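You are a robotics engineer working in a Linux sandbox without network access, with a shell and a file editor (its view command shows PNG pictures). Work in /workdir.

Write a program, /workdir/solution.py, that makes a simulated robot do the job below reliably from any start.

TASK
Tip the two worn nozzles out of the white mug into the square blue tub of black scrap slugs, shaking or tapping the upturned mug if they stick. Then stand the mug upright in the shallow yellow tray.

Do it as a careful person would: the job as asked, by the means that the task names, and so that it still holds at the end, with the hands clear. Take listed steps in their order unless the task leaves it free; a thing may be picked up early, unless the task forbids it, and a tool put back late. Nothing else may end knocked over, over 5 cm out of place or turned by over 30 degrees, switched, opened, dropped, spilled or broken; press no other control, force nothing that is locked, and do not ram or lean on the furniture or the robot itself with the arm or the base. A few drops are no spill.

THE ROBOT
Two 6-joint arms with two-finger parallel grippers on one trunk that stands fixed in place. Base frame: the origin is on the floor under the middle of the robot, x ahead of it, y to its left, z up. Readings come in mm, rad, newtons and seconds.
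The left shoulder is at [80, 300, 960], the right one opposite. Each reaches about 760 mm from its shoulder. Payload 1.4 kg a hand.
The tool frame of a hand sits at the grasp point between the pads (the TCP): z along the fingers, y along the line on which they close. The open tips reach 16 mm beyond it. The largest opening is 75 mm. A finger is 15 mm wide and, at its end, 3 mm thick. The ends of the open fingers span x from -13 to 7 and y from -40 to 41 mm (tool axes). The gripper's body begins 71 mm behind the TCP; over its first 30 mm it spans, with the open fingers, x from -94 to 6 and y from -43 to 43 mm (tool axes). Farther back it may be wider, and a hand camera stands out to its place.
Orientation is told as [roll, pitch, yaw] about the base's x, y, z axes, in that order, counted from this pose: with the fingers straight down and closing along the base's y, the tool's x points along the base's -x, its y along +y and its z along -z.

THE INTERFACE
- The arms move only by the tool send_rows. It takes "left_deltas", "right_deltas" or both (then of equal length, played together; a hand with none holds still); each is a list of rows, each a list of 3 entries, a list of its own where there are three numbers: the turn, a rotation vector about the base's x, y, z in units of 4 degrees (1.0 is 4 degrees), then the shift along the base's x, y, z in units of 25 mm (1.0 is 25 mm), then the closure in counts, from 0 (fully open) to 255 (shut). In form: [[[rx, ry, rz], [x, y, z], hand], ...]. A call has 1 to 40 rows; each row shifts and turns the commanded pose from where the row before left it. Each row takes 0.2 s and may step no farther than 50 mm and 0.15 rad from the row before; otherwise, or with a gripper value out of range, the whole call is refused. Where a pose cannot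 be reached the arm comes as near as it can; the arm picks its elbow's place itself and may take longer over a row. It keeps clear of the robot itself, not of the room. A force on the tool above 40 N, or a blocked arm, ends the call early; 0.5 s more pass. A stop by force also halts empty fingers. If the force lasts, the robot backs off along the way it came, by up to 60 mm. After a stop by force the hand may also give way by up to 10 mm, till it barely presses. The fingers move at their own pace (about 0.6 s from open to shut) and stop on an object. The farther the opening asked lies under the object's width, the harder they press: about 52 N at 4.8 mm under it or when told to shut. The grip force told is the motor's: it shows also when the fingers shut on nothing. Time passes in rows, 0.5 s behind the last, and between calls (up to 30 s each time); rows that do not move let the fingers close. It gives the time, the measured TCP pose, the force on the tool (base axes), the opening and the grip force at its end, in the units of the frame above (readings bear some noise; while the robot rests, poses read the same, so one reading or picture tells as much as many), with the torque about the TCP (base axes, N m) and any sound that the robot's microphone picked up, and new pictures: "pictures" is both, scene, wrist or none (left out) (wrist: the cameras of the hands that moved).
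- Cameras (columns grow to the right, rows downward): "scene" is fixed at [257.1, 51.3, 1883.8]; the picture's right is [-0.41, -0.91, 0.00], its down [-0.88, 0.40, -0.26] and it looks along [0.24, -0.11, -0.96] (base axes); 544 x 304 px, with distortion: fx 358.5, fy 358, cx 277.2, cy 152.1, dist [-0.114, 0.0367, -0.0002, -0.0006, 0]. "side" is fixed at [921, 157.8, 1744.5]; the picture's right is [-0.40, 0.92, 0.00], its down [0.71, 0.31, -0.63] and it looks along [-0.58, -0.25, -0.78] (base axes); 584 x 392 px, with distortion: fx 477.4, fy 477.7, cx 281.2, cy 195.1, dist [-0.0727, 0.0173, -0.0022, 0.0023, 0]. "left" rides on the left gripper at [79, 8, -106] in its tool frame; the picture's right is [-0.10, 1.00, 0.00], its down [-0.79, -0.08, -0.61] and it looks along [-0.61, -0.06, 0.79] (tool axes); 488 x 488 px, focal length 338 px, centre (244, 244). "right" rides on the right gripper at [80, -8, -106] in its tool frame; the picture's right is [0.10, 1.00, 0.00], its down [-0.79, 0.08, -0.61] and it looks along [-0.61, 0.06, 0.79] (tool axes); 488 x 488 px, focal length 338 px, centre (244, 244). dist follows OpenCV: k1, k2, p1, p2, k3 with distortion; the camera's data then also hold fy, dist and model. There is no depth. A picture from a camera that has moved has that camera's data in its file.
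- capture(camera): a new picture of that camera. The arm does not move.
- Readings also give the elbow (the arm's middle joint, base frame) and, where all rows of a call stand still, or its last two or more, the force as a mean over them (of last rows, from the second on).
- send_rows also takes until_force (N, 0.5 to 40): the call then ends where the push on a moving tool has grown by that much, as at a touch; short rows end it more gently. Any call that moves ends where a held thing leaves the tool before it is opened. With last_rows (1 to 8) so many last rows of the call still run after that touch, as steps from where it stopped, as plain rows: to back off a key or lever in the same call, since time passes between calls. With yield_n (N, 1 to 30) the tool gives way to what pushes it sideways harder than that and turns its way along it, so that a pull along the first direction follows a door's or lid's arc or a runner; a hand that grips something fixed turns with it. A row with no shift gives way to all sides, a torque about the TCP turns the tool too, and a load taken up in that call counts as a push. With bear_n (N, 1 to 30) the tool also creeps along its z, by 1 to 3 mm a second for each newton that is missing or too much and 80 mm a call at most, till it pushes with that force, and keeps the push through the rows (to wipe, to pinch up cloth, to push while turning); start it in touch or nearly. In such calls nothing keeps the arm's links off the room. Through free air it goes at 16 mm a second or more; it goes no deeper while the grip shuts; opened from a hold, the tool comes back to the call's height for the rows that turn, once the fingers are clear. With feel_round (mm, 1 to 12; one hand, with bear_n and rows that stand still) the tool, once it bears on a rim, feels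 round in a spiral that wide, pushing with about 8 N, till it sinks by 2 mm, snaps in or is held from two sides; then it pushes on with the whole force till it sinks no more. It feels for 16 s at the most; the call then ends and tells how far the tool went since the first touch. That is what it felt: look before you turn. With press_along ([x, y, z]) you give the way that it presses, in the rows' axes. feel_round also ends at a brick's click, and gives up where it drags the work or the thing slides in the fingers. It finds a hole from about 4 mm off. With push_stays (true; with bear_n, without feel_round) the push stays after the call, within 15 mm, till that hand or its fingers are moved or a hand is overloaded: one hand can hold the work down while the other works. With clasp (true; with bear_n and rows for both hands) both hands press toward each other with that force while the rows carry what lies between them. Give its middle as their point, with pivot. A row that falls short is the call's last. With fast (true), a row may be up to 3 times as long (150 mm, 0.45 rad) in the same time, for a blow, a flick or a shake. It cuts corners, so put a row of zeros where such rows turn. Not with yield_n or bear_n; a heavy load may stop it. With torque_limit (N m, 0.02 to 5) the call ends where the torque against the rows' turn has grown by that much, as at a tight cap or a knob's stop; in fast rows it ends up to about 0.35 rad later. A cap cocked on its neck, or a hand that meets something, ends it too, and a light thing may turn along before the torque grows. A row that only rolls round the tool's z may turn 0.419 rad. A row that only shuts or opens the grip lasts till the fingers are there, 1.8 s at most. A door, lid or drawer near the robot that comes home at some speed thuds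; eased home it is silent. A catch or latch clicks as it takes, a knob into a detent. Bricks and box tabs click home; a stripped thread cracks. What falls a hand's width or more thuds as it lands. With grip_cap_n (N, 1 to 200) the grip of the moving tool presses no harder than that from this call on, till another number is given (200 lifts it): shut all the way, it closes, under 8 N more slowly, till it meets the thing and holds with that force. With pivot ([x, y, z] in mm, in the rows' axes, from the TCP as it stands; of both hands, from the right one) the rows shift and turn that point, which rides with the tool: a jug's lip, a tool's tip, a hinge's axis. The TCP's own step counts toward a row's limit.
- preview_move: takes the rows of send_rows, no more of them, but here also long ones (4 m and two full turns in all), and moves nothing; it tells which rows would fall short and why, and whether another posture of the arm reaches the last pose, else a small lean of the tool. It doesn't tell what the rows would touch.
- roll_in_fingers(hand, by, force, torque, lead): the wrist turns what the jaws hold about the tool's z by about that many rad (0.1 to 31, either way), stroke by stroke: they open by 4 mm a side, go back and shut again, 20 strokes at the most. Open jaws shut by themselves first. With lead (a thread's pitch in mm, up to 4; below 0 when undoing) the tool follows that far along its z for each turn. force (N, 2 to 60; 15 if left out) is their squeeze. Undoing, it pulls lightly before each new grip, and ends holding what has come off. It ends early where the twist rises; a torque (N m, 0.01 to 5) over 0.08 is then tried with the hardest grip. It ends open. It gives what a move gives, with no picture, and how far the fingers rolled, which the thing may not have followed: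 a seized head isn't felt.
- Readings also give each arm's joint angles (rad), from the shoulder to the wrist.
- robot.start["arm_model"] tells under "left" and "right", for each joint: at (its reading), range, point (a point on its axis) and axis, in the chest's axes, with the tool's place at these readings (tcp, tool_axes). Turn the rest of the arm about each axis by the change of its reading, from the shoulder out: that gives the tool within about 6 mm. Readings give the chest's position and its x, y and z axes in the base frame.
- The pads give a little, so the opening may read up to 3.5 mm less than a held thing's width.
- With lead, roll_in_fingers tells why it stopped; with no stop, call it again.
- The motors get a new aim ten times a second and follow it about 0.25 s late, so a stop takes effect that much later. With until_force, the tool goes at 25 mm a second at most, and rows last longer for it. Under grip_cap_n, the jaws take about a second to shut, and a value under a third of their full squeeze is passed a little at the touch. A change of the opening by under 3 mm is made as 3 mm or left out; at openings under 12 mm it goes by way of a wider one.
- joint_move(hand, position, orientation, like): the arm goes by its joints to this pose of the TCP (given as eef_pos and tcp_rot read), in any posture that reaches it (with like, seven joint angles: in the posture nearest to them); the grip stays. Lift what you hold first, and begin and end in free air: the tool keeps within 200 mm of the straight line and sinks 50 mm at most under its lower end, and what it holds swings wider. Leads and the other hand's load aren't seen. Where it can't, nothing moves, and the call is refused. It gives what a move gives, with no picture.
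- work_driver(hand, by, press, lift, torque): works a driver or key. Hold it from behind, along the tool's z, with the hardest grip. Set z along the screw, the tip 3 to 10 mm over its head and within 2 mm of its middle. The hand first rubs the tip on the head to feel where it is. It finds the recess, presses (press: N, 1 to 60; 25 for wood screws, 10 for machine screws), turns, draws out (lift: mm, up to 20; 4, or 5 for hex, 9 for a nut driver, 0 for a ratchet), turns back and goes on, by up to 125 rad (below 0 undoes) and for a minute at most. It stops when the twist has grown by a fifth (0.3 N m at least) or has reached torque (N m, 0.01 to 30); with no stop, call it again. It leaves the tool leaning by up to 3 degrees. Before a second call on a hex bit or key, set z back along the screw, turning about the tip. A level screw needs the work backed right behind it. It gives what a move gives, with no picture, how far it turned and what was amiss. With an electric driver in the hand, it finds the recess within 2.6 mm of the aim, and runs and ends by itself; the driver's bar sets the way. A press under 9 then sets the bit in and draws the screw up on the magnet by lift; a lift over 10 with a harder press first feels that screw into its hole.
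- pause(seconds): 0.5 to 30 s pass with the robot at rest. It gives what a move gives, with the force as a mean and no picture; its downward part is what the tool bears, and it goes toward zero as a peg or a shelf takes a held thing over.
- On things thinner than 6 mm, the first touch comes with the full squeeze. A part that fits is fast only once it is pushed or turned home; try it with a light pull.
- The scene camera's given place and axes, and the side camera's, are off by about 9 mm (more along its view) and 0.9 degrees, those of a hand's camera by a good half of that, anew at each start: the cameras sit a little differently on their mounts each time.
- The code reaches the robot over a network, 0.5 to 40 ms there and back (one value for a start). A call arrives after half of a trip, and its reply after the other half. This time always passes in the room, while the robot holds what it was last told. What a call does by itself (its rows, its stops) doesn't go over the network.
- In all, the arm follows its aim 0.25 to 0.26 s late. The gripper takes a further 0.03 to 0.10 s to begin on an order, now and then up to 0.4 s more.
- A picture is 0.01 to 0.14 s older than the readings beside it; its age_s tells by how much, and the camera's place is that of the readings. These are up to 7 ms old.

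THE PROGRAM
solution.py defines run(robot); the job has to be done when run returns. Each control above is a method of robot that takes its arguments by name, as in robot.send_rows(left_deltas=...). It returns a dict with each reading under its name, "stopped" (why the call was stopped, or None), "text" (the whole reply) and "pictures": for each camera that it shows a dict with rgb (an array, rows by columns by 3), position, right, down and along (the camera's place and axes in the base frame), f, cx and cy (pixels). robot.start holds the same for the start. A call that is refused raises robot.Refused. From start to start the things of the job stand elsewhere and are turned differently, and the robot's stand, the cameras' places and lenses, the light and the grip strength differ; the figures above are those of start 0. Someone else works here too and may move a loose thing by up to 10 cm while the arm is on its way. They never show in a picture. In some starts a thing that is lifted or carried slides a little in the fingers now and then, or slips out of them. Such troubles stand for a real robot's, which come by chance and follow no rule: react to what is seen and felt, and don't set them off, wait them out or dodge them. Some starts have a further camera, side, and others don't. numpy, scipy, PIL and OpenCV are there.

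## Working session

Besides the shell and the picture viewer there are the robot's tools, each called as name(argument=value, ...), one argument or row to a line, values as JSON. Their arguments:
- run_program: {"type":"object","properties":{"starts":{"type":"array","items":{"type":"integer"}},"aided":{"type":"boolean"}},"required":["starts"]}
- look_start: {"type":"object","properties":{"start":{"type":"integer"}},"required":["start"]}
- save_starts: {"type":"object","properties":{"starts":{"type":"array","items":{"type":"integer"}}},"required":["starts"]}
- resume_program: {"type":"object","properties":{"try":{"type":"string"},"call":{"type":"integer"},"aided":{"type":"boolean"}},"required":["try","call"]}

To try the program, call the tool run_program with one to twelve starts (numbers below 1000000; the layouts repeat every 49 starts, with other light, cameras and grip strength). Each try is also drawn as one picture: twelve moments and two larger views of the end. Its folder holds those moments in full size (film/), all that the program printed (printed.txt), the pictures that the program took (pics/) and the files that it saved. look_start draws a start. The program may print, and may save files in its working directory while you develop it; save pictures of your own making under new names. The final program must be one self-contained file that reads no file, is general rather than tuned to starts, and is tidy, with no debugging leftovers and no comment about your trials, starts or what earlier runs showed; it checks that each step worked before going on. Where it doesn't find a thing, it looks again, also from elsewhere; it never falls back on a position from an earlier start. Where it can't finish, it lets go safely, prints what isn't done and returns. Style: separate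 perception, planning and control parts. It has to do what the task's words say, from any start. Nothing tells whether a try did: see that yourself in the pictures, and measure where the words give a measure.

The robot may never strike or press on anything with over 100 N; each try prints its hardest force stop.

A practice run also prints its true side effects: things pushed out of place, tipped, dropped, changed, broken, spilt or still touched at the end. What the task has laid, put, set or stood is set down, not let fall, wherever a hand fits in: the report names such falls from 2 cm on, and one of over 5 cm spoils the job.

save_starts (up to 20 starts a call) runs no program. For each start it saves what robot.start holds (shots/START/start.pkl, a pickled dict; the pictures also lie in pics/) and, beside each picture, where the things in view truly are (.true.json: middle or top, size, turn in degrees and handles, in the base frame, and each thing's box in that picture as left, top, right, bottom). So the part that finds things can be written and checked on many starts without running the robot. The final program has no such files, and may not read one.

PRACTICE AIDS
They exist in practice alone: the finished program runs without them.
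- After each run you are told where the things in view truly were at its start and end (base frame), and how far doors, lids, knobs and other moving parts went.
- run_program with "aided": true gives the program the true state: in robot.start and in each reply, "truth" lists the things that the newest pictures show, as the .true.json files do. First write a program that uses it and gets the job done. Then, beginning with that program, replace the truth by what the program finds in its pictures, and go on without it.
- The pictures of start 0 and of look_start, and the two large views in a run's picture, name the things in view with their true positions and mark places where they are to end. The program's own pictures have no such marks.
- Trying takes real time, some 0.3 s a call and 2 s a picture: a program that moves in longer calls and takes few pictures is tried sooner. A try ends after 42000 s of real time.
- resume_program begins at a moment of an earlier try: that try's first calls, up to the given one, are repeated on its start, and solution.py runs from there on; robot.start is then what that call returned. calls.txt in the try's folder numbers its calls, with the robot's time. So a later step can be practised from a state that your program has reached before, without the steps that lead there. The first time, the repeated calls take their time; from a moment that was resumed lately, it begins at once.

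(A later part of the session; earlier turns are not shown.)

```bash
cd /workdir/dev; sed -n 400,860p ../solution.py
```

```text
def search_by_colour(view, shape):
    """Fits of a bin at an unknown level: each patch of its colour is put as far off as its size tells."""
    patches = cv2.findContours(shape.patches(view), cv2.RETR_EXTERNAL, cv2.CHAIN_APPROX_SIMPLE)[0]
    for patch in sorted(patches, key=cv2.contourArea)[-5:]:
        moments = cv2.moments(cv2.convexHull(patch))
        if moments["m00"] < 200:
            continue
        ray = view.rays(np.array([[moments["m10"], moments["m01"]]]) / moments["m00"])[0]
        area = cv2.contourArea(shape.silhouette(view, Pose.level(view.pose.p + 1000 * ray - shape.height / 2 * UP)))
        centre = view.pose.p + 1000 * np.sqrt(area / moments["m00"]) * ray - shape.height / 2 * UP
        if ray[2] < -0.2 and in_workspace(centre):
            yield search(view, shape, centre, 40, rise=0.08 * (view.pose.p[2] - centre[2]))


def find_bins(view):
    """The best fit of each bin that a view shows well; the fingers may hide a part from a hand's camera."""
    least = 0.75 if view.fixed else 0.63
    fits = {shape: [fit for fit in search_by_colour(view, shape) if fit.support > least] for shape in (TUB, TRAY)}
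    return {shape: max(found, key=lambda fit: fit.merit) for shape, found in fits.items() if found}


def find_mount(view, tool, gap):
    """The hand camera's pose in the tool's frame, from where it sees the fingertips; None if it doesn't."""
    fingers = Fingers(gap)
    poses = [tool.shifted(depth * view.pose.R[:, 2]) for depth in range(-24, 25, 4)]
    found = candidates(view, fingers, poses, view.pose.R.T[:2], 16, 3)
    fit = best_fit(view, fingers, found, 3, [6, 6, 6, 0.012, 0.012, 0.012])
    return fit.pose.inverse() @ view.pose if fit.support > 0.8 else None


def held_at(held, depth, pivot=0.0):
    """A hold after the mug has slid along its axis to another depth and turned about the closing line."""
    return Pose(np.zeros(3), turn([0, pivot, 0])) @ held @ Pose.level((depth - depth_of(held)) * UP)


def depth_of(held):
    """How far the tool lies under the held mug's rim."""
    return MUG.height - held.inverse().p[2]


def find_held(view, tool, held, depths):
    """The mug in the fingers, at one of some depths; in doubt, it has turned the least."""
    fits = [track(view, MUG, tool @ held_at(held, min(depths) + 8), 20)] if min(depths) < 0 else []
    for band in np.array_split(depths, 1 + len(depths) // 12):
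        for pivot in np.radians(np.arange(-20, 21, 4)):
            poses = [tool @ held_at(held, depth, pivot) for depth in band]
            shape = HeldMug(poses[len(poses) // 2], view)
            points, normals = (np.array(part) for part in zip(*(shape.outline(pose, view.pose.p) for pose in poses)))
            likeliest = poses[np.argmax(shape.evidence(view, points, normals, 4))]
            fits.append(fit_outline(view, shape, likeliest, [3, 3, 3, 0.05, 0.05, 0.001], (16, 12, 8, 5, 3, 2)))
    return max(fits, key=lambda fit: fit.merit - 0.7 * np.linalg.norm(fit.pose.R[:, 2] - (tool @ held).R[:, 2]))


def handle_scores(view, foot, yaws):
    """For each yaw, how much a bright handle stands out from a mug that stands at `foot`."""
    image = np.log(view.channel["white"] + 8)
    arc = MUG.handle[3:]
    turns = Rotation.from_rotvec(np.outer(yaws, UP)).as_matrix().transpose(0, 2, 1)
    points, along = foot.place(arc @ turns), np.gradient(arc, axis=0) @ turns @ foot.R.T
    aside = unit(np.cross(along, points - view.pose.p)) * (8 + 2 * view.mm_per_pixel(points))[..., None]
    middle = view.sample(image, points)
    stands_out = np.minimum(middle - view.sample(image, points + aside), middle - view.sample(image, points - aside))
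    sight = foot.local(points[:, :, None] + unit(view.pose.p - points)[:, :, None] * np.arange(5, 130, 10)[:, None])
    hidden = ((np.hypot(sight[..., 0], sight[..., 1]) < MUG.half[0]) & (sight[..., 2] < MUG.height)).any(2)
    return np.where(hidden | np.isnan(stands_out), 0.2, np.tanh(np.maximum(stands_out, -0.03) / 0.12)).mean(1)


def warmth_in(view, tub, fingers):
    """How warm the colours are on the scrap in the tub, at one pixel a mm; nan where the fingers hide it."""
    red, green, blue = cv2.split(cv2.GaussianBlur(view.rgb, (0, 0), 2.0))
    warmth = (red - blue) / ((red + green + blue) / 3 + 10)
    for finger in np.split(fingers, 2):
        hull = cv2.convexHull(view.project(finger).astype(np.int32))
        cv2.polylines(cv2.fillPoly(warmth, [hull], np.nan), [hull], True, np.nan, thickness=20)
    axis = np.arange(-69.0, 70.0)
    return view.sample(warmth, tub.place(np.dstack([*np.meshgrid(axis, axis), np.full((len(axis),) * 2, SCRAP_TOP)])))


def count_nozzles(warmth, before):
    """0, 1 or 2: nozzles are warmer in colour than the slugs, or cover what was blue; two spread farther than one."""
    before = np.zeros_like(warmth) if before is None else before
    scrap = np.nanpercentile(before, 99.5)
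    before = min((np.rot90(before, k) for k in range(4)), key=lambda turned: np.nanmean(np.abs(turned - warmth)))
    was_blue = maximum_filter(np.nan_to_num(before, nan=scrap), 13) < scrap - 0.2
    patches = warmth > scrap + np.where(was_blue, -0.1, 0.04)
    patches = cv2.morphologyEx(patches.astype(np.uint8), cv2.MORPH_OPEN, np.ones((5, 5), np.uint8))
    if not patches.any():
        return 0
    return 1 if 2 * cv2.minEnclosingCircle(cv2.findNonZero(patches))[1] < 35 else 2


class Bench:
    """Where the things stand, in the frame of the first camera that shows any of them."""

    def __init__(self):
        self.level = None
        self.poses = {}
        self.shifts = {}

    def complete(self):
        return len(self.poses) == 3

    def add(self, view):
        """Take in what a new view shows, after lining it up with what is known."""
        bins = find_bins(view)
        if bins and not view.fixed:
            lean = np.cross(np.mean([fit.pose.R[:, 2] for fit in bins.values()], axis=0), UP)
            view.pose = Pose(view.pose.p, turn(lean) @ view.pose.R)
            bins = find_bins(view)
        if bins:
            level = np.average([f.pose.p[2] for f in bins.values()], weights=[f.doubt ** -2 for f in bins.values()])
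            feet = {shape: search(view, shape, on_level(view, fit.pose, shape, level), 20).pose
                    for shape, fit in bins.items()}
            self.level = level if self.level is None else self.level
            known = [self.poses[shape].p - foot.p for shape, foot in feet.items() if shape in self.poses]
            shift = np.mean(known, axis=0) if known else (self.level - level) * UP
            if view.fixed:
                self.shifts[view.name] = shift
            view.pose = view.pose.shifted(shift)
            for shape, foot in feet.items():
                self.poses.setdefault(shape, Pose.level(foot.p + shift, foot.yaw))
        if self.level is not None:
            for shape in (TUB, TRAY, MUG) if view.fixed else (MUG,):
                if shape not in self.poses:
                    self.look_for(shape, [view], np.r_[WORKSPACE_CENTRE[:2], self.level], 480 if view.fixed else 300)

    def lined_up(self, views):
        """Those views of fixed cameras whose error is known, with that error taken out."""
        views = [view for view in views if view.name in self.shifts]
        for view in views:
            view.pose = view.pose.shifted(self.shifts[view.name])
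        return views

    def look_for(self, shape, views, centre, reach):
        """Note where the view that shows a thing best has it; False if none shows it well enough."""
        fits = [search(view, shape, centre, reach, rise=0 if view.fixed else 30) for view in views]
        fits = [fit for fit in fits if fit.merit > SURE and fit.doubt < 4 and in_workspace(fit.pose.p)]
        if fits:
            pose = max(fits, key=lambda fit: min(fit.merit, 0.8)).pose
            self.poses[shape] = Pose.level(np.r_[pose.p[:2], centre[2]], pose.yaw)
        return bool(fits)

    def follow(self, shape, views):
        """Note a bin's new place if it has been moved.  What hides a part of it can fake an edge, but no colour."""
        known = self.poses[shape]
        poses = [fit.pose for fit in (search(view, shape, known.p, 130) for view in views) if fit.merit > LIKELY]
        gains = [sum(shape.covers(view, pose) - shape.covers(view, known) for view in views) for pose in poses]
        if max(gains, default=0) < 400:
            return False
        pose = poses[np.argmax(gains)]
        self.poses[shape] = Pose.level(np.r_[pose.p[:2], known.p[2]], pose.yaw)
        return True


def on_level(view, pose, shape, level):
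    """Where a vessel would stand on `level` for its rim to show at the same place in the view."""
    sight = pose.place(shape.height * UP) - view.pose.p
    return pose.p + sight * (level - pose.p[2]) / sight[2]


# ---------------------------------------------------------------- planning

MUG_WEIGHT = 3.4      # N, roughly; the arm's readings correct the rest
TRAY_FLOOR = 4.0      # thickness of the tray's bottom
HOVER = 42.0          # height of the tool over the mug's rim at which the fingertips are clear of it
MARGIN = 36.0         # room kept under the hand and the mug, for what the readings don't show
CLOSE = 23.0          # the same while pouring: from higher up the nozzles may hop out of the tub
SKIM = 20.0           # room kept under the upright mug, which is carried low
UPRIGHT = np.radians(10)  # a mug tilted by less stands, or comes to stand when it is let go
THROW = 45.0          # how far beyond the lip the nozzles land
SLIDING = np.radians([85, 115])  # tilts between which they set off
TOOL = Pose.level(np.zeros(3))

# Pinches on the mug's wall, firmest first: the fingers' pitch in degrees, the tool's depth under
# the rim and its place ahead of the mug's middle, so that the flat fingers sit well in the curve.
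PINCHES = [(60, 31, 4), (55, 28, 6), (50, 24, 8), (45, 19, 7), (40, 13, 6), (33, 9, 6)]

# Balls (centre, radius) that cover the hand, in the tool's frame, and the mug, in its own.
HAND_BALLS = np.array([[x, y, z, 7] for x in (0, -90) for y in (-37, 37) for z in (-60, -88)]
                      + [[0, y, 10, 8] for y in (-38, 0, 38)]
                      + [[-46, 0, -115, 30], [-46, 0, -175, 30], [82, 0, -118, 24]], float)
MUG_BALLS = np.r_[np.c_[MUG.rim[::4], np.zeros(14)], np.c_[MUG.rim[::4, :2], np.zeros((14, 2))],
                  np.c_[MUG.handle[1::2], np.full(5, 8.0)]]


class Chain:
    """The kinematics of one arm; joint vectors leave out its fixed third joint."""
    MOVING = [0, 1, 3, 4, 5, 6]

    def __init__(self, start, side):
        model = start["arm_model"][side]
        chest = Pose(np.array(start["chest position"], float), np.array(start["chest axes"], float).T)
        self.outward = 1 if side == "left" else -1
        self.zero = np.array(model["at"])[self.MOVING]
        self.points = chest.place(np.array(model["point"])[self.MOVING])
        self.axes = unit(np.array(model["axis"])[self.MOVING] @ chest.R.T)
        self.rest = chest @ Pose(np.array(model["tcp"], float),
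                                 Rotation.from_matrix(np.array(model["tool_axes"]).T).as_matrix())
        self.low, self.high = np.array(model["range"])[self.MOVING].T + [[0.09], [-0.09]]
        self.low[2], self.low[4], self.high[4] = np.radians([27, 18, 162])  # off the singular postures
        self.easy = np.radians([0, 20, 90, 30, 90, 0])
        self.skew = np.zeros(6)  # how far the joints truly are from their readings

    def frames(self, q):
        """The tool's pose, and a point and the direction of each joint's axis."""
        link, points, axes = Pose(np.zeros(3), np.eye(3)), [], []
        for point, axis, angle in zip(self.points, self.axes, q + self.skew - self.zero):
            points.append(link.p + link.R @ point)
            axes.append(link.R @ axis)
            spin = turn(axis * angle)
            link = link @ Pose(point - spin @ point, spin)
        return link @ self.rest, np.array(points), np.array(axes)

    def tool(self, q):
        return self.frames(q)[0]

    def as_read(self, q):
        """The tool's pose as the robot itself reckons it."""
        return self.tool(q - self.skew)

    def azimuth(self, point):
        way = point - self.points[0]
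        return np.arctan2(way[1], way[0])

    def solve(self, residual, q):
        """The joints near q, within their range, that make the residual least."""
        start = np.clip(q, self.low + 1e-4, self.high - 1e-4)
        return least_squares(residual, start, bounds=(self.low, self.high), ftol=1e-4, xtol=1e-5, max_nfev=60).x

    def nearest(self, pose, q, lever=200.0, tip=TOOL):
        """The joints that bring the tool, or a `tip` fixed to it, nearest to a pose, and how far off it stays."""
        def error(joints):
            at = self.tool(joints) @ tip
            return np.r_[at.p - pose.p, lever * rotvec_of(at.R @ pose.R.T)]
        q = self.solve(error, q)
        return q, np.linalg.norm(error(q))

    def raised(self, q, height):
        return self.nearest(self.tool(q).shifted(height * UP), q, lever=60)[0]

    def reaches(self, *poses):
        return all(self.nearest(pose, self.easy)[1] < 1 for pose in poses)

    def line(self, q, goal, lever=200.0, tip=TOOL):
        """Joints along a straight move."""
        start, path = self.tool(q) @ tip, []
        shift, spin = goal.p - start.p, rotvec_of(goal.R @ start.R.T)
        count = 1 + int(max(np.linalg.norm(shift) / 25, np.linalg.norm(spin) / 0.15))
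        for share in np.arange(1, count + 1) / count:
            wanted = Pose(start.p + share * shift, turn(share * spin) @ start.R)
            q = self.nearest(wanted, q, lever, tip)[0]
            if np.linalg.norm((self.tool(q) @ tip).p - wanted.p) > 12:
                raise Trouble("a straight move leaves the arm's reach")
            path.append(q)
        return path


@dataclass
class Ground:
    """The bench and what stands on it, as heights for the hand and the held mug to stay above."""
    level: float
    things: dict

    def gaps(self, chain, q, held=None):
        """The free height under each ball of the hand, the wrist and the mug."""
        tool, joints, _ = chain.frames(q)
        centres = np.r_[tool.place(HAND_BALLS[:, :3]), joints[3:4]]
        radii = np.r_[HAND_BALLS[:, 3], 40]
        if held is not None:
            centres, radii = np.r_[centres, (tool @ held).place(MUG_BALLS[:, :3])], np.r_[radii, MUG_BALLS[:, 3]]
        top = np.full(len(centres), self.level)
        for shape, pose in self.things.items():
            outside = np.linalg.norm(np.maximum(np.abs(pose.local(centres)[:, :2]) - shape.half, 0), axis=1)
            top = np.maximum(top, self.level + shape.height - 1.5 * np.maximum(outside - 0.6 * radii - 20, 0))
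        return centres[:, 2] - radii - top


def route(chain, ground, start, goal, held=None):
    """Joints from start to goal, raised wherever the direct way passes too low."""
    count = 2 + int(np.abs(goal - start).max() / 0.08)
    ends = [min(MARGIN, ground.gaps(chain, q, held).min()) for q in (start, goal)]
    path = []
    for k, q in enumerate(np.linspace(start, goal, count + 1)[1:-1], 1):
        lack = min(MARGIN, ends[0] + 8 * k, ends[1] + 8 * (count - k)) - ground.gaps(chain, q, held).min()
        if lack > 0:
            q = chain.raised(q, lack)
        if ground.gaps(chain, q, held).min() < min(ends) - 12:
            raise Trouble("there is no clear way for the hand")
        path.append(q)
    return path + [goal]


def pitched(pitch, yaw):
    """The tool pointing `pitch` below a heading, with its camera underneath."""
    return turn(yaw * UP) @ turn([0, pitch - np.pi / 2, 0]) @ FINGERS_DOWN


def park_joints(chain, level, tucked=False):
    """Up and out of the cameras' way: to the side, or drawn in over the shoulder."""
    place = [170, 20 * chain.outward, 330] if tucked else [240, 150 * chain.outward, 200]
    point = np.r_[chain.points[0][:2], level] + place
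    return chain.nearest(Pose(point, pitched(0.6 if tucked else 1.1, chain.azimuth(point))), chain.easy)[0]


@dataclass
class Viewpoint:
    distance: float
    steepness: float
    swing: float = 0.0  # round the target, from the side of the arm's shoulder
    roll: float = 0.0   # of the hand
    aside: float = 0.3  # of the target from the picture's middle, away from the fingers


def look_joints(chain, ground, mount, target, viewpoint):
    """Joints that show `target` to the hand's camera."""
    back = (np.sin(viewpoint.steepness) * UP
            - np.cos(viewpoint.steepness) * heading(chain.azimuth(target) + viewpoint.swing))
    aim = np.array([0, -np.sin(viewpoint.aside), np.cos(viewpoint.aside)])

    def residual(q):
        camera = chain.tool(q) @ mount
        off = camera.p - target - viewpoint.distance * back
        return np.r_[off - 0.6 * (off @ back) * back, 1000 * (unit(camera.local(target)) - aim),
                     20 * (q[5] - viewpoint.roll), 10 * np.minimum(ground.gaps(chain, q) - 1.5 * MARGIN, 0)]
    return chain.solve(residual, np.r_[-chain.azimuth(target), chain.easy[1:5], viewpoint.roll])


def pinch(yaw, pitch, depth, ahead):
    """The tool in the mug's frame, astride the wall on its left, which stays on top while the mug pours."""
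    across = (MUG.half[0] - MUG.wall / 2 - 1.5) * heading(yaw + np.pi / 2)
    return Pose(across + ahead * heading(yaw) + (MUG.height - depth) * UP, pitched(np.radians(pitch), yaw))


def hovering(hold):
    """The tool over a pinch, in the mug's frame."""
    return Pose(np.r_[hold.p[:2], MUG.height + HOVER], hold.R)


def plan_pinch(chain, ground, mug, pouring):
    """The firmest pinch, clear of the handle, from which the rest of the job can be done."""
    straight = chain.azimuth(mug.p + [0, MUG.half[0], 0]) - mug.yaw
    for style in PINCHES:
        for yaw in straight + np.radians([0, 15, -15, 30, -30, 50, -50]):
            hold = pinch(yaw, *style)
            farther = (mug @ hold).shifted(12 * heading(mug.yaw + yaw))
            if np.cos(yaw + np.pi / 2) > np.cos(np.radians(48)) or not chain.reaches(farther, mug @ hovering(hold)):
                continue
            held = hold.inverse()
            if plan_stand(chain, ground, held, spare=18)[1] and (not pouring or plan_pour(chain, ground, held)):
                return hold
            break
    raise Trouble("no hold on the mug lets the arm reach both tub and tray")


def lip_of(mug):
    """The lowest point of a tilted mug's rim, and the level direction in which it pours."""
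    axis = mug.R[:, 2]
    return mug.place(MUG.height * UP) + MUG.half[0] * unit(axis * axis[2] - UP), unit(axis * [1, 1, 0])


def plan_pour(chain, ground, held):
    """Joints that tip the mug from half tilted to upturned, with its lip low over the tub; None if there are none."""
    tub = ground.things[TUB].p
    rim = ground.level + TUB.height

    def miss(mug):
        lip, way = lip_of(mug)
        return (lip + THROW * way - tub)[:2]

    def tipped(tilt, near, stiffness):
        """The joints for one tilt, or None if they leave the lip off the tub or anything too low."""
        care = np.interp(np.degrees(tilt), [55, 95], [0.25, 1.0])  # nothing slides out before the mug is level
        room = np.interp(np.degrees(tilt), [65, 90, 115, 125], [MARGIN, CLOSE, CLOSE, MARGIN])

        def residual(q):
            mug = chain.tool(q) @ held
            return np.r_[800 * (mug.tilt - tilt), care * miss(mug), 0.2 * (lip_of(mug)[0][2] - rim),
                         stiffness * (q - near), 4 * np.minimum(ground.gaps(chain, q, held) - room, 0)]
        q = chain.solve(residual, near)
        mug = chain.tool(q) @ held
        good = (np.linalg.norm(miss(mug)) < 20 / care ** 1.5 and abs(mug.tilt - tilt) < 0.05
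                and lip_of(mug)[0][2] < rim + 110 and ground.gaps(chain, q, held).min() > room - 5)
        return q if good else None

    seed = np.r_[-chain.azimuth(tub) - 0.2, np.radians([55, 70, -75, 55, -112])]
    for last in range(135, 114, -5):
        path = [tipped(np.radians(last), seed, 10)]
        for tilt in range(last - 5, 54, -5):
            if path[0] is not None:
                path.insert(0, tipped(np.radians(tilt), path[0], 70))
        if path[0] is not None:
            return path
    return None


def room_in_tray(tray, mug):
    """How far the mug's body and the low part of its handle are from the tray's walls."""
    inside = TRAY.half - TRAY.wall
    body = inside - np.abs(tray.local(mug.p)[:2]) - MUG.half[0]
    handle = inside - np.abs(tray.local(mug.place(MUG.handle[1]))[:2]) - 9
    return min(body.min(), handle.min())


def clear_of(shape, things, mug):
    """How far the mug's body is outside a bin."""
    return np.linalg.norm(np.maximum(np.abs(things[shape].local(mug.p)[:2]) - shape.half, 0)) - MUG.half[0]


def carried(ground, mug):
    """The upright mug over its place, just high enough to pass over the tray's rim."""
    return Pose.level(np.r_[mug.p[:2], ground.level + TRAY.height + SKIM], mug.yaw)


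def plan_stand(chain, ground, held, spare=0.0):
    """The mug's pose in the tray, and whether the arm has it nearly upright there with `spare` mm to go.

    Of the places in reach it is the one that leaves the mug most room; with none in reach it is the nearest.
    """
    tray = ground.things[TRAY]
    tool = held.inverse()
    straight = chain.azimuth(tray.p + [0, MUG.half[0], 0]) - np.arctan2(tool.R[1, 2], tool.R[0, 2])
    options = []
    for swing in np.radians([0, 12, -12, 24, -24]):
        for x in range(-36, 37, 6):
            for y in range(-15, 16, 3):
                mug = Pose.level(tray.place([x, y, TRAY_FLOOR]), straight + swing)
                room = room_in_tray(tray, mug)
                options.append((min(room, 21) - 0.05 * np.hypot(x, y) - 5 * abs(swing), room, mug))
    least = min(12, max(room for _, room, _ in options) - 2)
    nearest, limit = None, np.inf
    for _, room, mug in sorted(options, key=lambda option: -option[0]):
        distance = np.linalg.norm((mug.p - chain.points[0])[:2])
        if room > least and distance < limit:
            farther = carried(ground, mug).shifted(spare * heading(chain.azimuth(mug.p)))
            if chain.nearest(farther, chain.easy, lever=80, tip=held)[1] < 6:
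                return mug, True
            nearest, limit = mug, distance - 1
    return nearest, False


def plan_carry(ground, start, place):
    """Poses of the mug, a short step apart, straight up and then straight to above a place."""
    count = 1 + int((np.linalg.norm((place.p - start.p)[:2]) + 40) / 50)
    spin = (place.yaw - start.yaw + np.pi) % (2 * np.pi) - np.pi
    return [carried(ground, Pose.level(start.p + share * (place.p - start.p), start.yaw + share * spin))
            for share in np.linspace(1, 0, count)[::-1]]


# ---------------------------------------------------------------- control

JOINT_STIFFNESS = 1000.0 * np.array([80, 80, 80, 10, 10, 10])  # N mm per rad
OPEN, ASTRIDE, SHUT = 0, 100, 255
WALL_GAP = (1.5, 16.0)  # openings at which the fingers hold the mug's wall
TIPS_GAP = 5.5          # under this they span so little of its curve that only their tips are on it


class Arm:
    """One arm: plays joint paths as rows and allows for the give of its soft joints."""

    def __init__(self, robot, side):
```

```bash
cd /workdir/dev; sed -n 860,1344p ../solution.py
```

```text
    def __init__(self, robot, side):
        self.robot, self.side = robot, side
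        self.chain = Chain(robot.start, side)
        self.closure, self.load, self.held = OPEN, 0.0, None
        self._read(robot.start)
        self._resync()
        self.mount, self.calibrated = None, False
        self._view(robot.start)

    @property
    def tool(self):
        return self.reading @ self.chain.as_read(self.joints).inverse() @ self.chain.tool(self.joints)

    @property
    def tip(self):
        """What straight moves steer: the mug while it is held, else the tool."""
        return TOOL if self.held is None else self.held

    @property
    def place(self):
        return self.tool @ self.tip

    def _view(self, reply):
        """The hand camera's picture; the first one that shows the fingertips well tells how the camera sits."""
        view = View(self.side, reply["pictures"][self.side])
        if not self.calibrated and self.held is None:
            mount = find_mount(view, self.reading, self.gap)
            self.calibrated = mount is not None
            self.mount = mount or self.reading.inverse() @ view.pose
        view.pose = self.tool @ self.mount
        return view

    def _read(self, reply):
        rotation = Rotation.from_euler("xyz", reply[f"{self.side}_tcp_rot"]).as_matrix() @ FINGERS_DOWN
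        self.reading = Pose(np.array(reply[f"{self.side}_eef_pos"], float), rotation)
        self.joints = np.array(reply[f"{self.side}_joint angles"])[Chain.MOVING]
        self.gap = reply[f"{self.side}_finger_gap"]

    def _resync(self):
        self.sent, self.aim, self.command, self.trim = self.reading, self.joints, self.joints, np.zeros(3)

    def _against_sag(self, q, load):
        """The joints to ask for so that the loaded arm comes to rest at q."""
        if self.held is None:
            return q
        tool, points, axes = self.chain.frames(q)
        torque = load * np.cross(axes, (tool @ self.held).place(0.45 * MUG.height * UP) - points)[:, 2]
        return np.clip(q + torque / JOINT_STIFFNESS, self.chain.low - 0.07, self.chain.high + 0.07)

    def _paced(self, path, speed):
        """The path resampled to one point a row, easing in and out."""
        fine = np.concatenate([np.linspace(a, b, 5)[:-1] for a, b in zip(path, path[1:])] + [path[-1:]])
        tools = [self.chain.tool(q) for q in fine]
        cost = [max(np.linalg.norm(b.p - a.p) / 40, np.linalg.norm(rotvec_of(b.R @ a.R.T)) / 0.13,
                    np.abs(step).max() / 0.2, 1e-6) for a, b, step in zip(tools, tools[1:], np.diff(fine, axis=0))]
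        run = np.r_[0, np.cumsum(cost)]
        count = int(np.ceil(run[-1] / speed)) + 2
        pace = np.minimum(np.minimum(np.arange(1, count + 1), np.arange(count, 0, -1)), 3)
        return list(np.transpose([np.interp(np.cumsum(pace) / pace.sum() * run[-1], run, q) for q in fine.T]))

    def _play(self, commands, **options):
        """Send one row for each joint vector; raise Trouble if the arm is stopped or falls well short."""
        while commands:
            poses = [self.sent] + [self.chain.as_read(q) for q in commands[:40]]
            rows = [[(np.degrees(rotvec_of(b.R @ a.R.T)) / 4).tolist(), ((b.p - a.p) / 25).tolist(), self.closure]
                    for a, b in zip(poses, poses[1:])]
            try:
                reply = self.robot.send_rows(**{f"{self.side}_deltas": rows}, **options)
            except self.robot.Refused as refusal:
                self.aim = self.joints
                raise Trouble(f"a move was refused ({refusal})")
            self._read(reply)
            short = re.search(r"out of reach.*?row (\d+).*?short by ([\d.]+) mm and ([\d.]+) rad", reply["text"])
            if reply["stopped"] or short and (float(short[2]) > 3 or float(short[3]) > 0.1):
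                self._resync()
                raise Trouble(f"the {self.side} arm did not finish a move: {reply['stopped'] or short[0]}")
            played = int(short[1]) if short else len(rows)
            self.sent, self.command, commands = poses[played], commands[played - 1], commands[played:]

    def follow(self, path, speed=0.8, load=None, rest=1):
        """Go along a joint path, while the weight borne changes to `load`, and rest for some rows."""
        load = self.load if load is None else load
        loads = np.linspace(self.load, load, len(path) + 1)[1:]
        commands = self._paced([self.command] + [self._against_sag(q, w) for q, w in zip(path, loads)], speed)
        self.aim, self.load = path[-1], load
        self._play(commands + commands[-1:] * rest)

    def travel(self, ground, joints, speed=0.8):
        self.trim = np.zeros(3)
        self.follow(route(self.chain, ground, self.aim, joints, self.held), speed)

    def move(self, goal, speed=0.5, load=None):
        """Straight to a pose; a held mug may tilt a little where that adds to the arm's reach."""
        lever = 200 if self.held is None else 60
        self.follow(self.chain.line(self.aim, goal.shifted(self.trim), lever, self.tip), speed, load)

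    def settle(self, goal, speed=0.5, aside=2.5, under=12.0, over=12.0):
        """Move straight to a pose and aim off until the readings are no farther aside, under or over it than told."""
        self.move(goal, speed)
        for _ in range(3):
            off = self.place.p - goal.p
            off *= [np.linalg.norm(off[:2]) > aside] * 2 + [not -under < off[2] < over]
            if not off.any():
                break
            self.trim = np.clip(self.trim - 0.6 * off, -20, 20)
            self.move(goal, speed)

    def rise(self, height, speed=0.5):
        """Straight up; the hand may turn where the wrist is at its limit."""
        self.trim = np.zeros(3)
        self.follow(self.chain.line(self.aim, self.tool.shifted(height * UP), lever=20), speed)

    def shake(self, stroke):
        """Jerk the hand up by `stroke` and down again, a few times."""
        low, high = self.command, self.chain.raised(self.command, stroke)
        self._play([high, high, low, low] * 4 + [low] * 3, fast=True)

    def grip(self, closure):
        self.closure = closure
        self._play([self.command] * 4)

    def holding(self):
        return self.held is not None and WALL_GAP[0] < self.gap < WALL_GAP[1]

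    def by_the_tips(self):
        return self.gap < TIPS_GAP

    def look(self):
        return self._view(self.robot.capture(camera=self.side))

    def level_by(self, seen):
        """Correct the wrist's skew so that a thing it saw is upright; give the shift and turn of all that it saw."""
        before, axes = self.tool, self.chain.frames(self.joints)[2]
        self.chain.skew[3:] += np.linalg.lstsq(axes[3:, :2].T, np.cross(seen.R[:, 2], UP)[:2], rcond=0.2)[0]
        return self.tool @ before.inverse()


# ---------------------------------------------------------------- the job

ATTEMPTS = 8
SHAKES = (0, 40, 75, 110)  # the stroke of the shake in one pour after the other
YAWS = np.radians(np.arange(0, 360, 5))
BENCH_LOOK = Viewpoint(450, 0.9)
MUG_LOOKS = [Viewpoint(300, 0.8), Viewpoint(340, 1.0, swing=0.5), Viewpoint(340, 1.0, swing=-0.5)]
TUB_LOOKS = [Viewpoint(350, 1.55, roll=1.9, aside=0.27), Viewpoint(400, 1.3, aside=0.25)]


class Job:
    """The steps of the job.  The left arm works and the right one lends its camera.

    The bench's map is shifted by `offset` to match the working arm's readings.
    """

    def __init__(self, robot):
        self.robot = robot
        self.arm, self.helper = Arm(robot, "left"), Arm(robot, "right")
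        self.cameras = [name for name in ("scene", "side") if name in robot.start["pictures"]]
        self.start_level = min(self.arm.tool.p[2], self.helper.tool.p[2]) - 25
        self.bench, self.offset = Bench(), np.zeros(3)
        self.origin = self.planned_hold = self.known_gap = self.tub_before = None
        self.pours, self.nozzles = 0, 0
        self.set_down = self.standing = False

    @property
    def pouring(self):
        return self.nozzles < 2 and self.pours < len(SHAKES)

    # Looking

    def fixed_views(self):
        return [View(name, self.robot.capture(camera=name)["pictures"][name]) for name in self.cameras]

    def ground(self):
        level = self.start_level if self.bench.level is None else self.bench.level + self.offset[2]
        return Ground(level, {shape: pose.shifted(self.offset) for shape, pose in self.bench.poses.items()
                              if shape is not MUG or self.arm.held is None})

    def park(self, arm, tucked=False):
        ground = self.ground()
        arm.travel(ground, park_joints(arm.chain, ground.level, tucked))

    def look_at(self, arm, target, viewpoint):
        ground = self.ground()
        arm.travel(ground, look_joints(arm.chain, ground, arm.mount, target, viewpoint))
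        return arm.look()

    def survey(self):
        """Map the bench with the fixed cameras, with the arms placed otherwise or their own cameras if need be."""
        for tucked in (False, True):
            for arm in (self.arm, self.helper):
                self.park(arm, tucked)
            for view in self.fixed_views():
                self.bench.add(view)
            if self.bench.complete():
                return
        for arm in (self.arm, self.helper):
            for across in (250, 0):
                target = np.array([WORKSPACE_CENTRE[0], across * arm.chain.outward, self.ground().level])
                self.bench.add(self.look_at(arm, target, BENCH_LOOK))
            self.park(arm)
            if self.bench.complete():
                return
        raise Trouble("no camera finds the " + " or the ".join(
            shape.name for shape in (MUG, TUB, TRAY) if shape not in self.bench.poses))

    def moved(self, shape):
        """Look whether a bin has been moved, and if so note its new place."""
        return self.bench.follow(shape, self.bench.lined_up(self.fixed_views()))

    def locate_mug(self):
        """The mug's pose for the working arm, and the tray's as seen in the same picture."""
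        arm, bench = self.arm, self.bench
        for viewpoint in MUG_LOOKS:
            things = self.ground().things
            view = self.look_at(arm, 0.7 * things[MUG].p + 0.3 * things[TRAY].p + 50 * UP, viewpoint)
            mug = search(view, MUG, things[MUG].p, 140, rise=40)
            if mug.merit < 0.8 or mug.pose.tilt > UPRIGHT:
                mug = max(mug, search_leaning(view, things[MUG].p, 140), key=lambda fit: fit.merit)
            views = bench.lined_up(self.fixed_views())
            mapped = bench.look_for(MUG, views, bench.poses[MUG].p, 140)
            bench.follow(TRAY, views)
            if mug.merit > SURE:
                break
        else:
            del bench.poses[MUG]
            raise Trouble("the mug is not found standing")
        tray = search(view, TRAY, bench.poses[TRAY].p + self.offset, 60, rise=40)
        tray_seen = tray.merit > SURE and tray.doubt < 4
        scores = 2 * handle_scores(view, mug.pose @ Pose.level(np.zeros(3), -mug.pose.yaw), YAWS)
        level = mug if mug.pose.tilt < UPRIGHT or not tray_seen else tray
        fix = arm.level_by(level.pose) if level.pose.tilt < UPRIGHT else TOOL
        mug = fix @ mug.pose @ Pose.level(np.zeros(3), -mug.pose.yaw)
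        if mug.tilt < UPRIGHT and mapped:
            scores += sum(handle_scores(view, Pose.level(search(view, MUG, bench.poses[MUG].p, 15).pose.p), YAWS)
                          for view in views)
            floor = TRAY_FLOOR if clear_of(TRAY, bench.poses, bench.poses[MUG]) < -20 else 0
            self.offset = mug.p - floor * UP - bench.poses[MUG].p
        elif tray_seen:
            self.offset = (fix @ tray.pose).p - bench.poses[TRAY].p
        self.note_mug(mug)
        mug = mug @ Pose.level(np.zeros(3), YAWS[np.argmax(scores)])
        return mug, fix @ tray.pose if tray_seen else self.ground().things[TRAY]

    def note_mug(self, mug):
        self.bench.poses[MUG] = Pose.level(np.r_[(mug.p - self.offset)[:2], self.bench.level])

    def track_mug(self, mug):
        """The mug as the hand's camera sees it from close by; the map is shifted along with it."""
        fit = track(self.arm.look(), MUG, mug, 35)
        if fit.merit < SURE or np.linalg.norm(fit.pose.p - mug.p) > 22:
            raise Trouble("the mug is no longer where it was")
        seen = fit.pose
        if mug.tilt < UPRIGHT:
            seen = Pose.level((self.arm.level_by(seen) @ seen).p, mug.yaw)
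        self.offset = self.offset + seen.p - mug.p
        return seen

    def look_into_tub(self):
        """Maps of the colours in the tub, from one viewpoint after the other."""
        for viewpoint in TUB_LOOKS:
            self.moved(TUB)
            tub = self.bench.poses[TUB]
            view = self.look_at(self.helper, tub.p + 30 * UP, viewpoint)
            fingers = self.helper.tool.place(Fingers(self.helper.gap).points)
            self.park(self.helper)
            fit = search(view, TUB, tub.p, 90, rise=40)
            if fit.merit > LIKELY:
                yield warmth_in(view, fit.pose, fingers)

    def measure_hold(self):
        """Find where the mug now sits in the fingers; False if it may have slid or turned far enough to fall."""
        arm = self.arm
        if not arm.holding():
            raise Trouble("the mug is not between the fingers")
        if arm.by_the_tips():
            arm.held = held_at(arm.held, min(depth_of(arm.held), -6))
        fit = find_held(arm.look(), arm.tool, arm.held, np.arange(-16, depth_of(arm.held) + 8, 1.5))
        shifted = abs(arm.gap - self.known_gap) > 0.6
        if fit.merit > (LIKELY if shifted else SURE):
            arm.held, self.known_gap = arm.tool.inverse() @ fit.pose, arm.gap
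        elif shifted:
            return False
        return (not arm.by_the_tips() and depth_of(arm.held) > max(depth_of(self.planned_hold) - 11, 0)
                and np.linalg.norm(rotvec_of(arm.held.R @ self.planned_hold.R.T)) < np.radians(15))

    # Handling

    def pick_up(self, mug):
        arm = self.arm
        hold = plan_pinch(arm.chain, self.ground(), mug, self.pouring)
        arm.closure = ASTRIDE
        near = mug @ hovering(hold).shifted(25 * UP - 25 * unit(hold.R[:, 2] * [1, 1, 0]))
        arm.travel(self.ground(), arm.chain.nearest(near, arm.chain.easy)[0])
        mug = self.track_mug(mug)
        for _ in range(3):
            arm.settle(mug @ hovering(hold))
            last, mug = mug, self.track_mug(mug)
            if np.linalg.norm(mug.p - last.p) < 5:
                break
        arm.settle(mug @ hold, speed=0.35, under=5, over=2)
        arm.grip(SHUT)
        arm.held, self.planned_hold = arm.tool.inverse() @ mug, hold.inverse()
        self.known_gap, self.set_down = arm.gap, False
        well_placed = mug.tilt < UPRIGHT and clear_of(TUB, self.ground().things, mug) > -20
        self.origin = mug if well_placed else None
        if not self.measure_hold():
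            raise Trouble("the fingers have a poor hold on the mug")
        arm.follow([arm.aim], speed=0.2, load=MUG_WEIGHT)
        if not well_placed:
            self.over_tray()

    def place_in_tray(self):
        return plan_stand(self.arm.chain, self.ground(), self.arm.held)[0]

    def over_tray(self):
        """Lift the mug clear of what is under it, and bring it upright over the tray."""
        arm, ground = self.arm, self.ground()
        gap = ground.gaps(arm.chain, arm.aim, arm.held).min()
        if gap < 0:
            arm.rise(SKIM - gap)
        above = carried(ground, self.place_in_tray())
        arm.travel(ground, arm.chain.nearest(above, arm.chain.easy, 60, arm.held)[0], speed=0.6)
        self.measure_hold()

    def carry(self, place, any_hold=False):
        """Take the mug low and upright to above a place, checking the hold after each short step."""
        for step in plan_carry(self.ground(), self.arm.place, place):
            self.arm.settle(step, aside=7, under=8)
            if not self.measure_hold() and not any_hold:
                raise Trouble("the mug has slid in the fingers")

    def lower(self, place):
        """Ease the mug down till its weight is off the hand; False if it meets something on the way."""
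        arm = self.arm
        arm.settle(place.shifted(14 * UP), speed=0.3, aside=4, over=7)
        self.measure_hold()
        if arm.place.p[2] < place.p[2] + 24:
            arm.move(place.shifted(-2 * UP), speed=0.15, load=0.0)
            self.set_down = arm.place.p[2] < place.p[2] + 15
        return self.set_down

    def release(self):
        arm = self.arm
        if arm.held is not None:
            self.note_mug(arm.place)
        arm.held, arm.load = None, 0.0
        arm.grip(ASTRIDE)
        arm.rise(max(self.ground().level + MUG.height + HOVER + 35 - arm.tool.p[2], 20), speed=0.35)

    def pouring_path(self):
        path = plan_pour(self.arm.chain, self.ground(), self.arm.held)
        if path is None:
            raise Trouble("the arm cannot upturn the mug over the tub with this hold")
        return path

    def pour(self):
        """Upturn the mug over the tub, shaking it if an earlier pour was not enough, and come back over the tray."""
        arm = self.arm
        self.carry(self.place_in_tray())
        self.moved(TUB)
        for _ in range(3):
            arm.travel(self.ground(), self.pouring_path()[0], speed=0.6)
            if not self.measure_hold() and depth_of(arm.held) < depth_of(self.planned_hold) / 2:
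                raise Trouble("the mug has slid too far out of the fingers to be poured")
            if not self.moved(TUB):
                break
        path = self.pouring_path()
        level, steep = np.searchsorted([(arm.chain.tool(q) @ arm.held).tilt for q in path], SLIDING - 0.04)
        arm.follow(path[:level + 1], speed=0.5, rest=0)
        arm.follow(path[level:steep + 1], speed=0.15, rest=0)
        arm.follow(path[min(steep, len(path) - 1):], speed=0.45, rest=2)
        if SHAKES[self.pours]:
            arm.shake(SHAKES[self.pours])
        self.pours += 1
        arm.follow([arm.chain.raised(q, 15) for q in path[::-1]], speed=0.6)
        self.measure_hold()
        self.over_tray()

    def count(self):
        for warmth in self.look_into_tub():
            self.nozzles = max(self.nozzles, count_nozzles(warmth, self.tub_before))
            if self.nozzles == 2:
                break

    def stand(self):
        for _ in range(3):
            place = self.place_in_tray()
            self.carry(place, any_hold=True)
            if not self.moved(TRAY) and self.lower(place):
                return
        raise Trouble("the mug doesn't come down on the tray's floor")

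    # Recovering

    def put_back(self):
        """Set the mug down by the shortest way: where it is, if that is flat, else where it came from."""
        arm, ground = self.arm, self.ground()
        if self.origin is None or arm.place.tilt > 3 * UPRIGHT or arm.place.p[2] > ground.level + TUB.height:
            return self.put_in_tray()
        self.measure_hold()
        mug = arm.place
        if clear_of(TRAY, ground.things, mug) > 3 and np.linalg.norm((mug.p - self.origin.p)[:2]) < 60:
            place = Pose.level(np.r_[mug.p[:2], ground.level], mug.yaw)
        elif room_in_tray(ground.things[TRAY], mug) > 3:
            place = Pose.level(np.r_[mug.p[:2], ground.level + TRAY_FLOOR], mug.yaw)
        else:
            place = min(self.origin, self.place_in_tray(), key=lambda pose: np.linalg.norm(pose.p - mug.p))
            self.carry(place, any_hold=True)
        if not self.lower(place):
            raise Trouble("the mug doesn't come down on flat ground")

    def put_in_tray(self):
        self.over_tray()
        self.stand()

    def sink(self):
        """Let the mug slowly down on whatever lies beneath it."""
        mug = self.arm.place
        self.arm.move(mug.shifted((self.ground().level - mug.p[2]) * UP), speed=0.15, load=0.0)

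    def let_go(self):
        """After a step that failed: set down what is still held, and get the hands free and clear."""
        for way in (self.put_back, self.put_in_tray, self.sink):
            if not self.arm.holding() or works(way):
                break
        works(self.release)
        for arm in (self.helper, self.arm):
            works(self.park, arm)

    # The whole

    def attempt(self):
        """Do what is left to do; nothing is once the emptied mug has been set down and is seen in the tray."""
        mug, tray = self.locate_mug()
        self.standing = mug.tilt < UPRIGHT and room_in_tray(tray, mug) > -4
        if self.standing and self.set_down and not self.pouring:
            return True
        self.pick_up(mug)
        self.standing = False
        while self.pouring:
            self.pour()
            self.count()
        self.stand()
        self.release()
        return False

    def do(self):
        for arm in (self.arm, self.helper):
            arm.rise(120)
        self.survey()
        self.tub_before = next(self.look_into_tub(), None)
        for _ in range(ATTEMPTS):
            if not self.bench.complete():
                self.survey()
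            try:
                if self.attempt():
                    break
            except Trouble as trouble:
                print("Starting afresh:", trouble)
                self.let_go()
        self.park(self.arm)

    def report(self):
        if self.nozzles < 2:
            print(f"Not done: {self.nozzles} of the 2 nozzles seen in the tub.")
        if not self.standing:
            print("Not done: the mug is not seen standing in the tray.")
        if self.nozzles == 2 and self.standing:
            print("Done: both nozzles are in the tub and the mug stands in the tray.")


def works(step, *arguments):
    try:
        step(*arguments)
    except Trouble as trouble:
        print("That didn't work:", trouble)
        return False
    return True


def run(robot):
    job = Job(robot)
    if not works(job.do):
        job.let_go()
    job.report()
```

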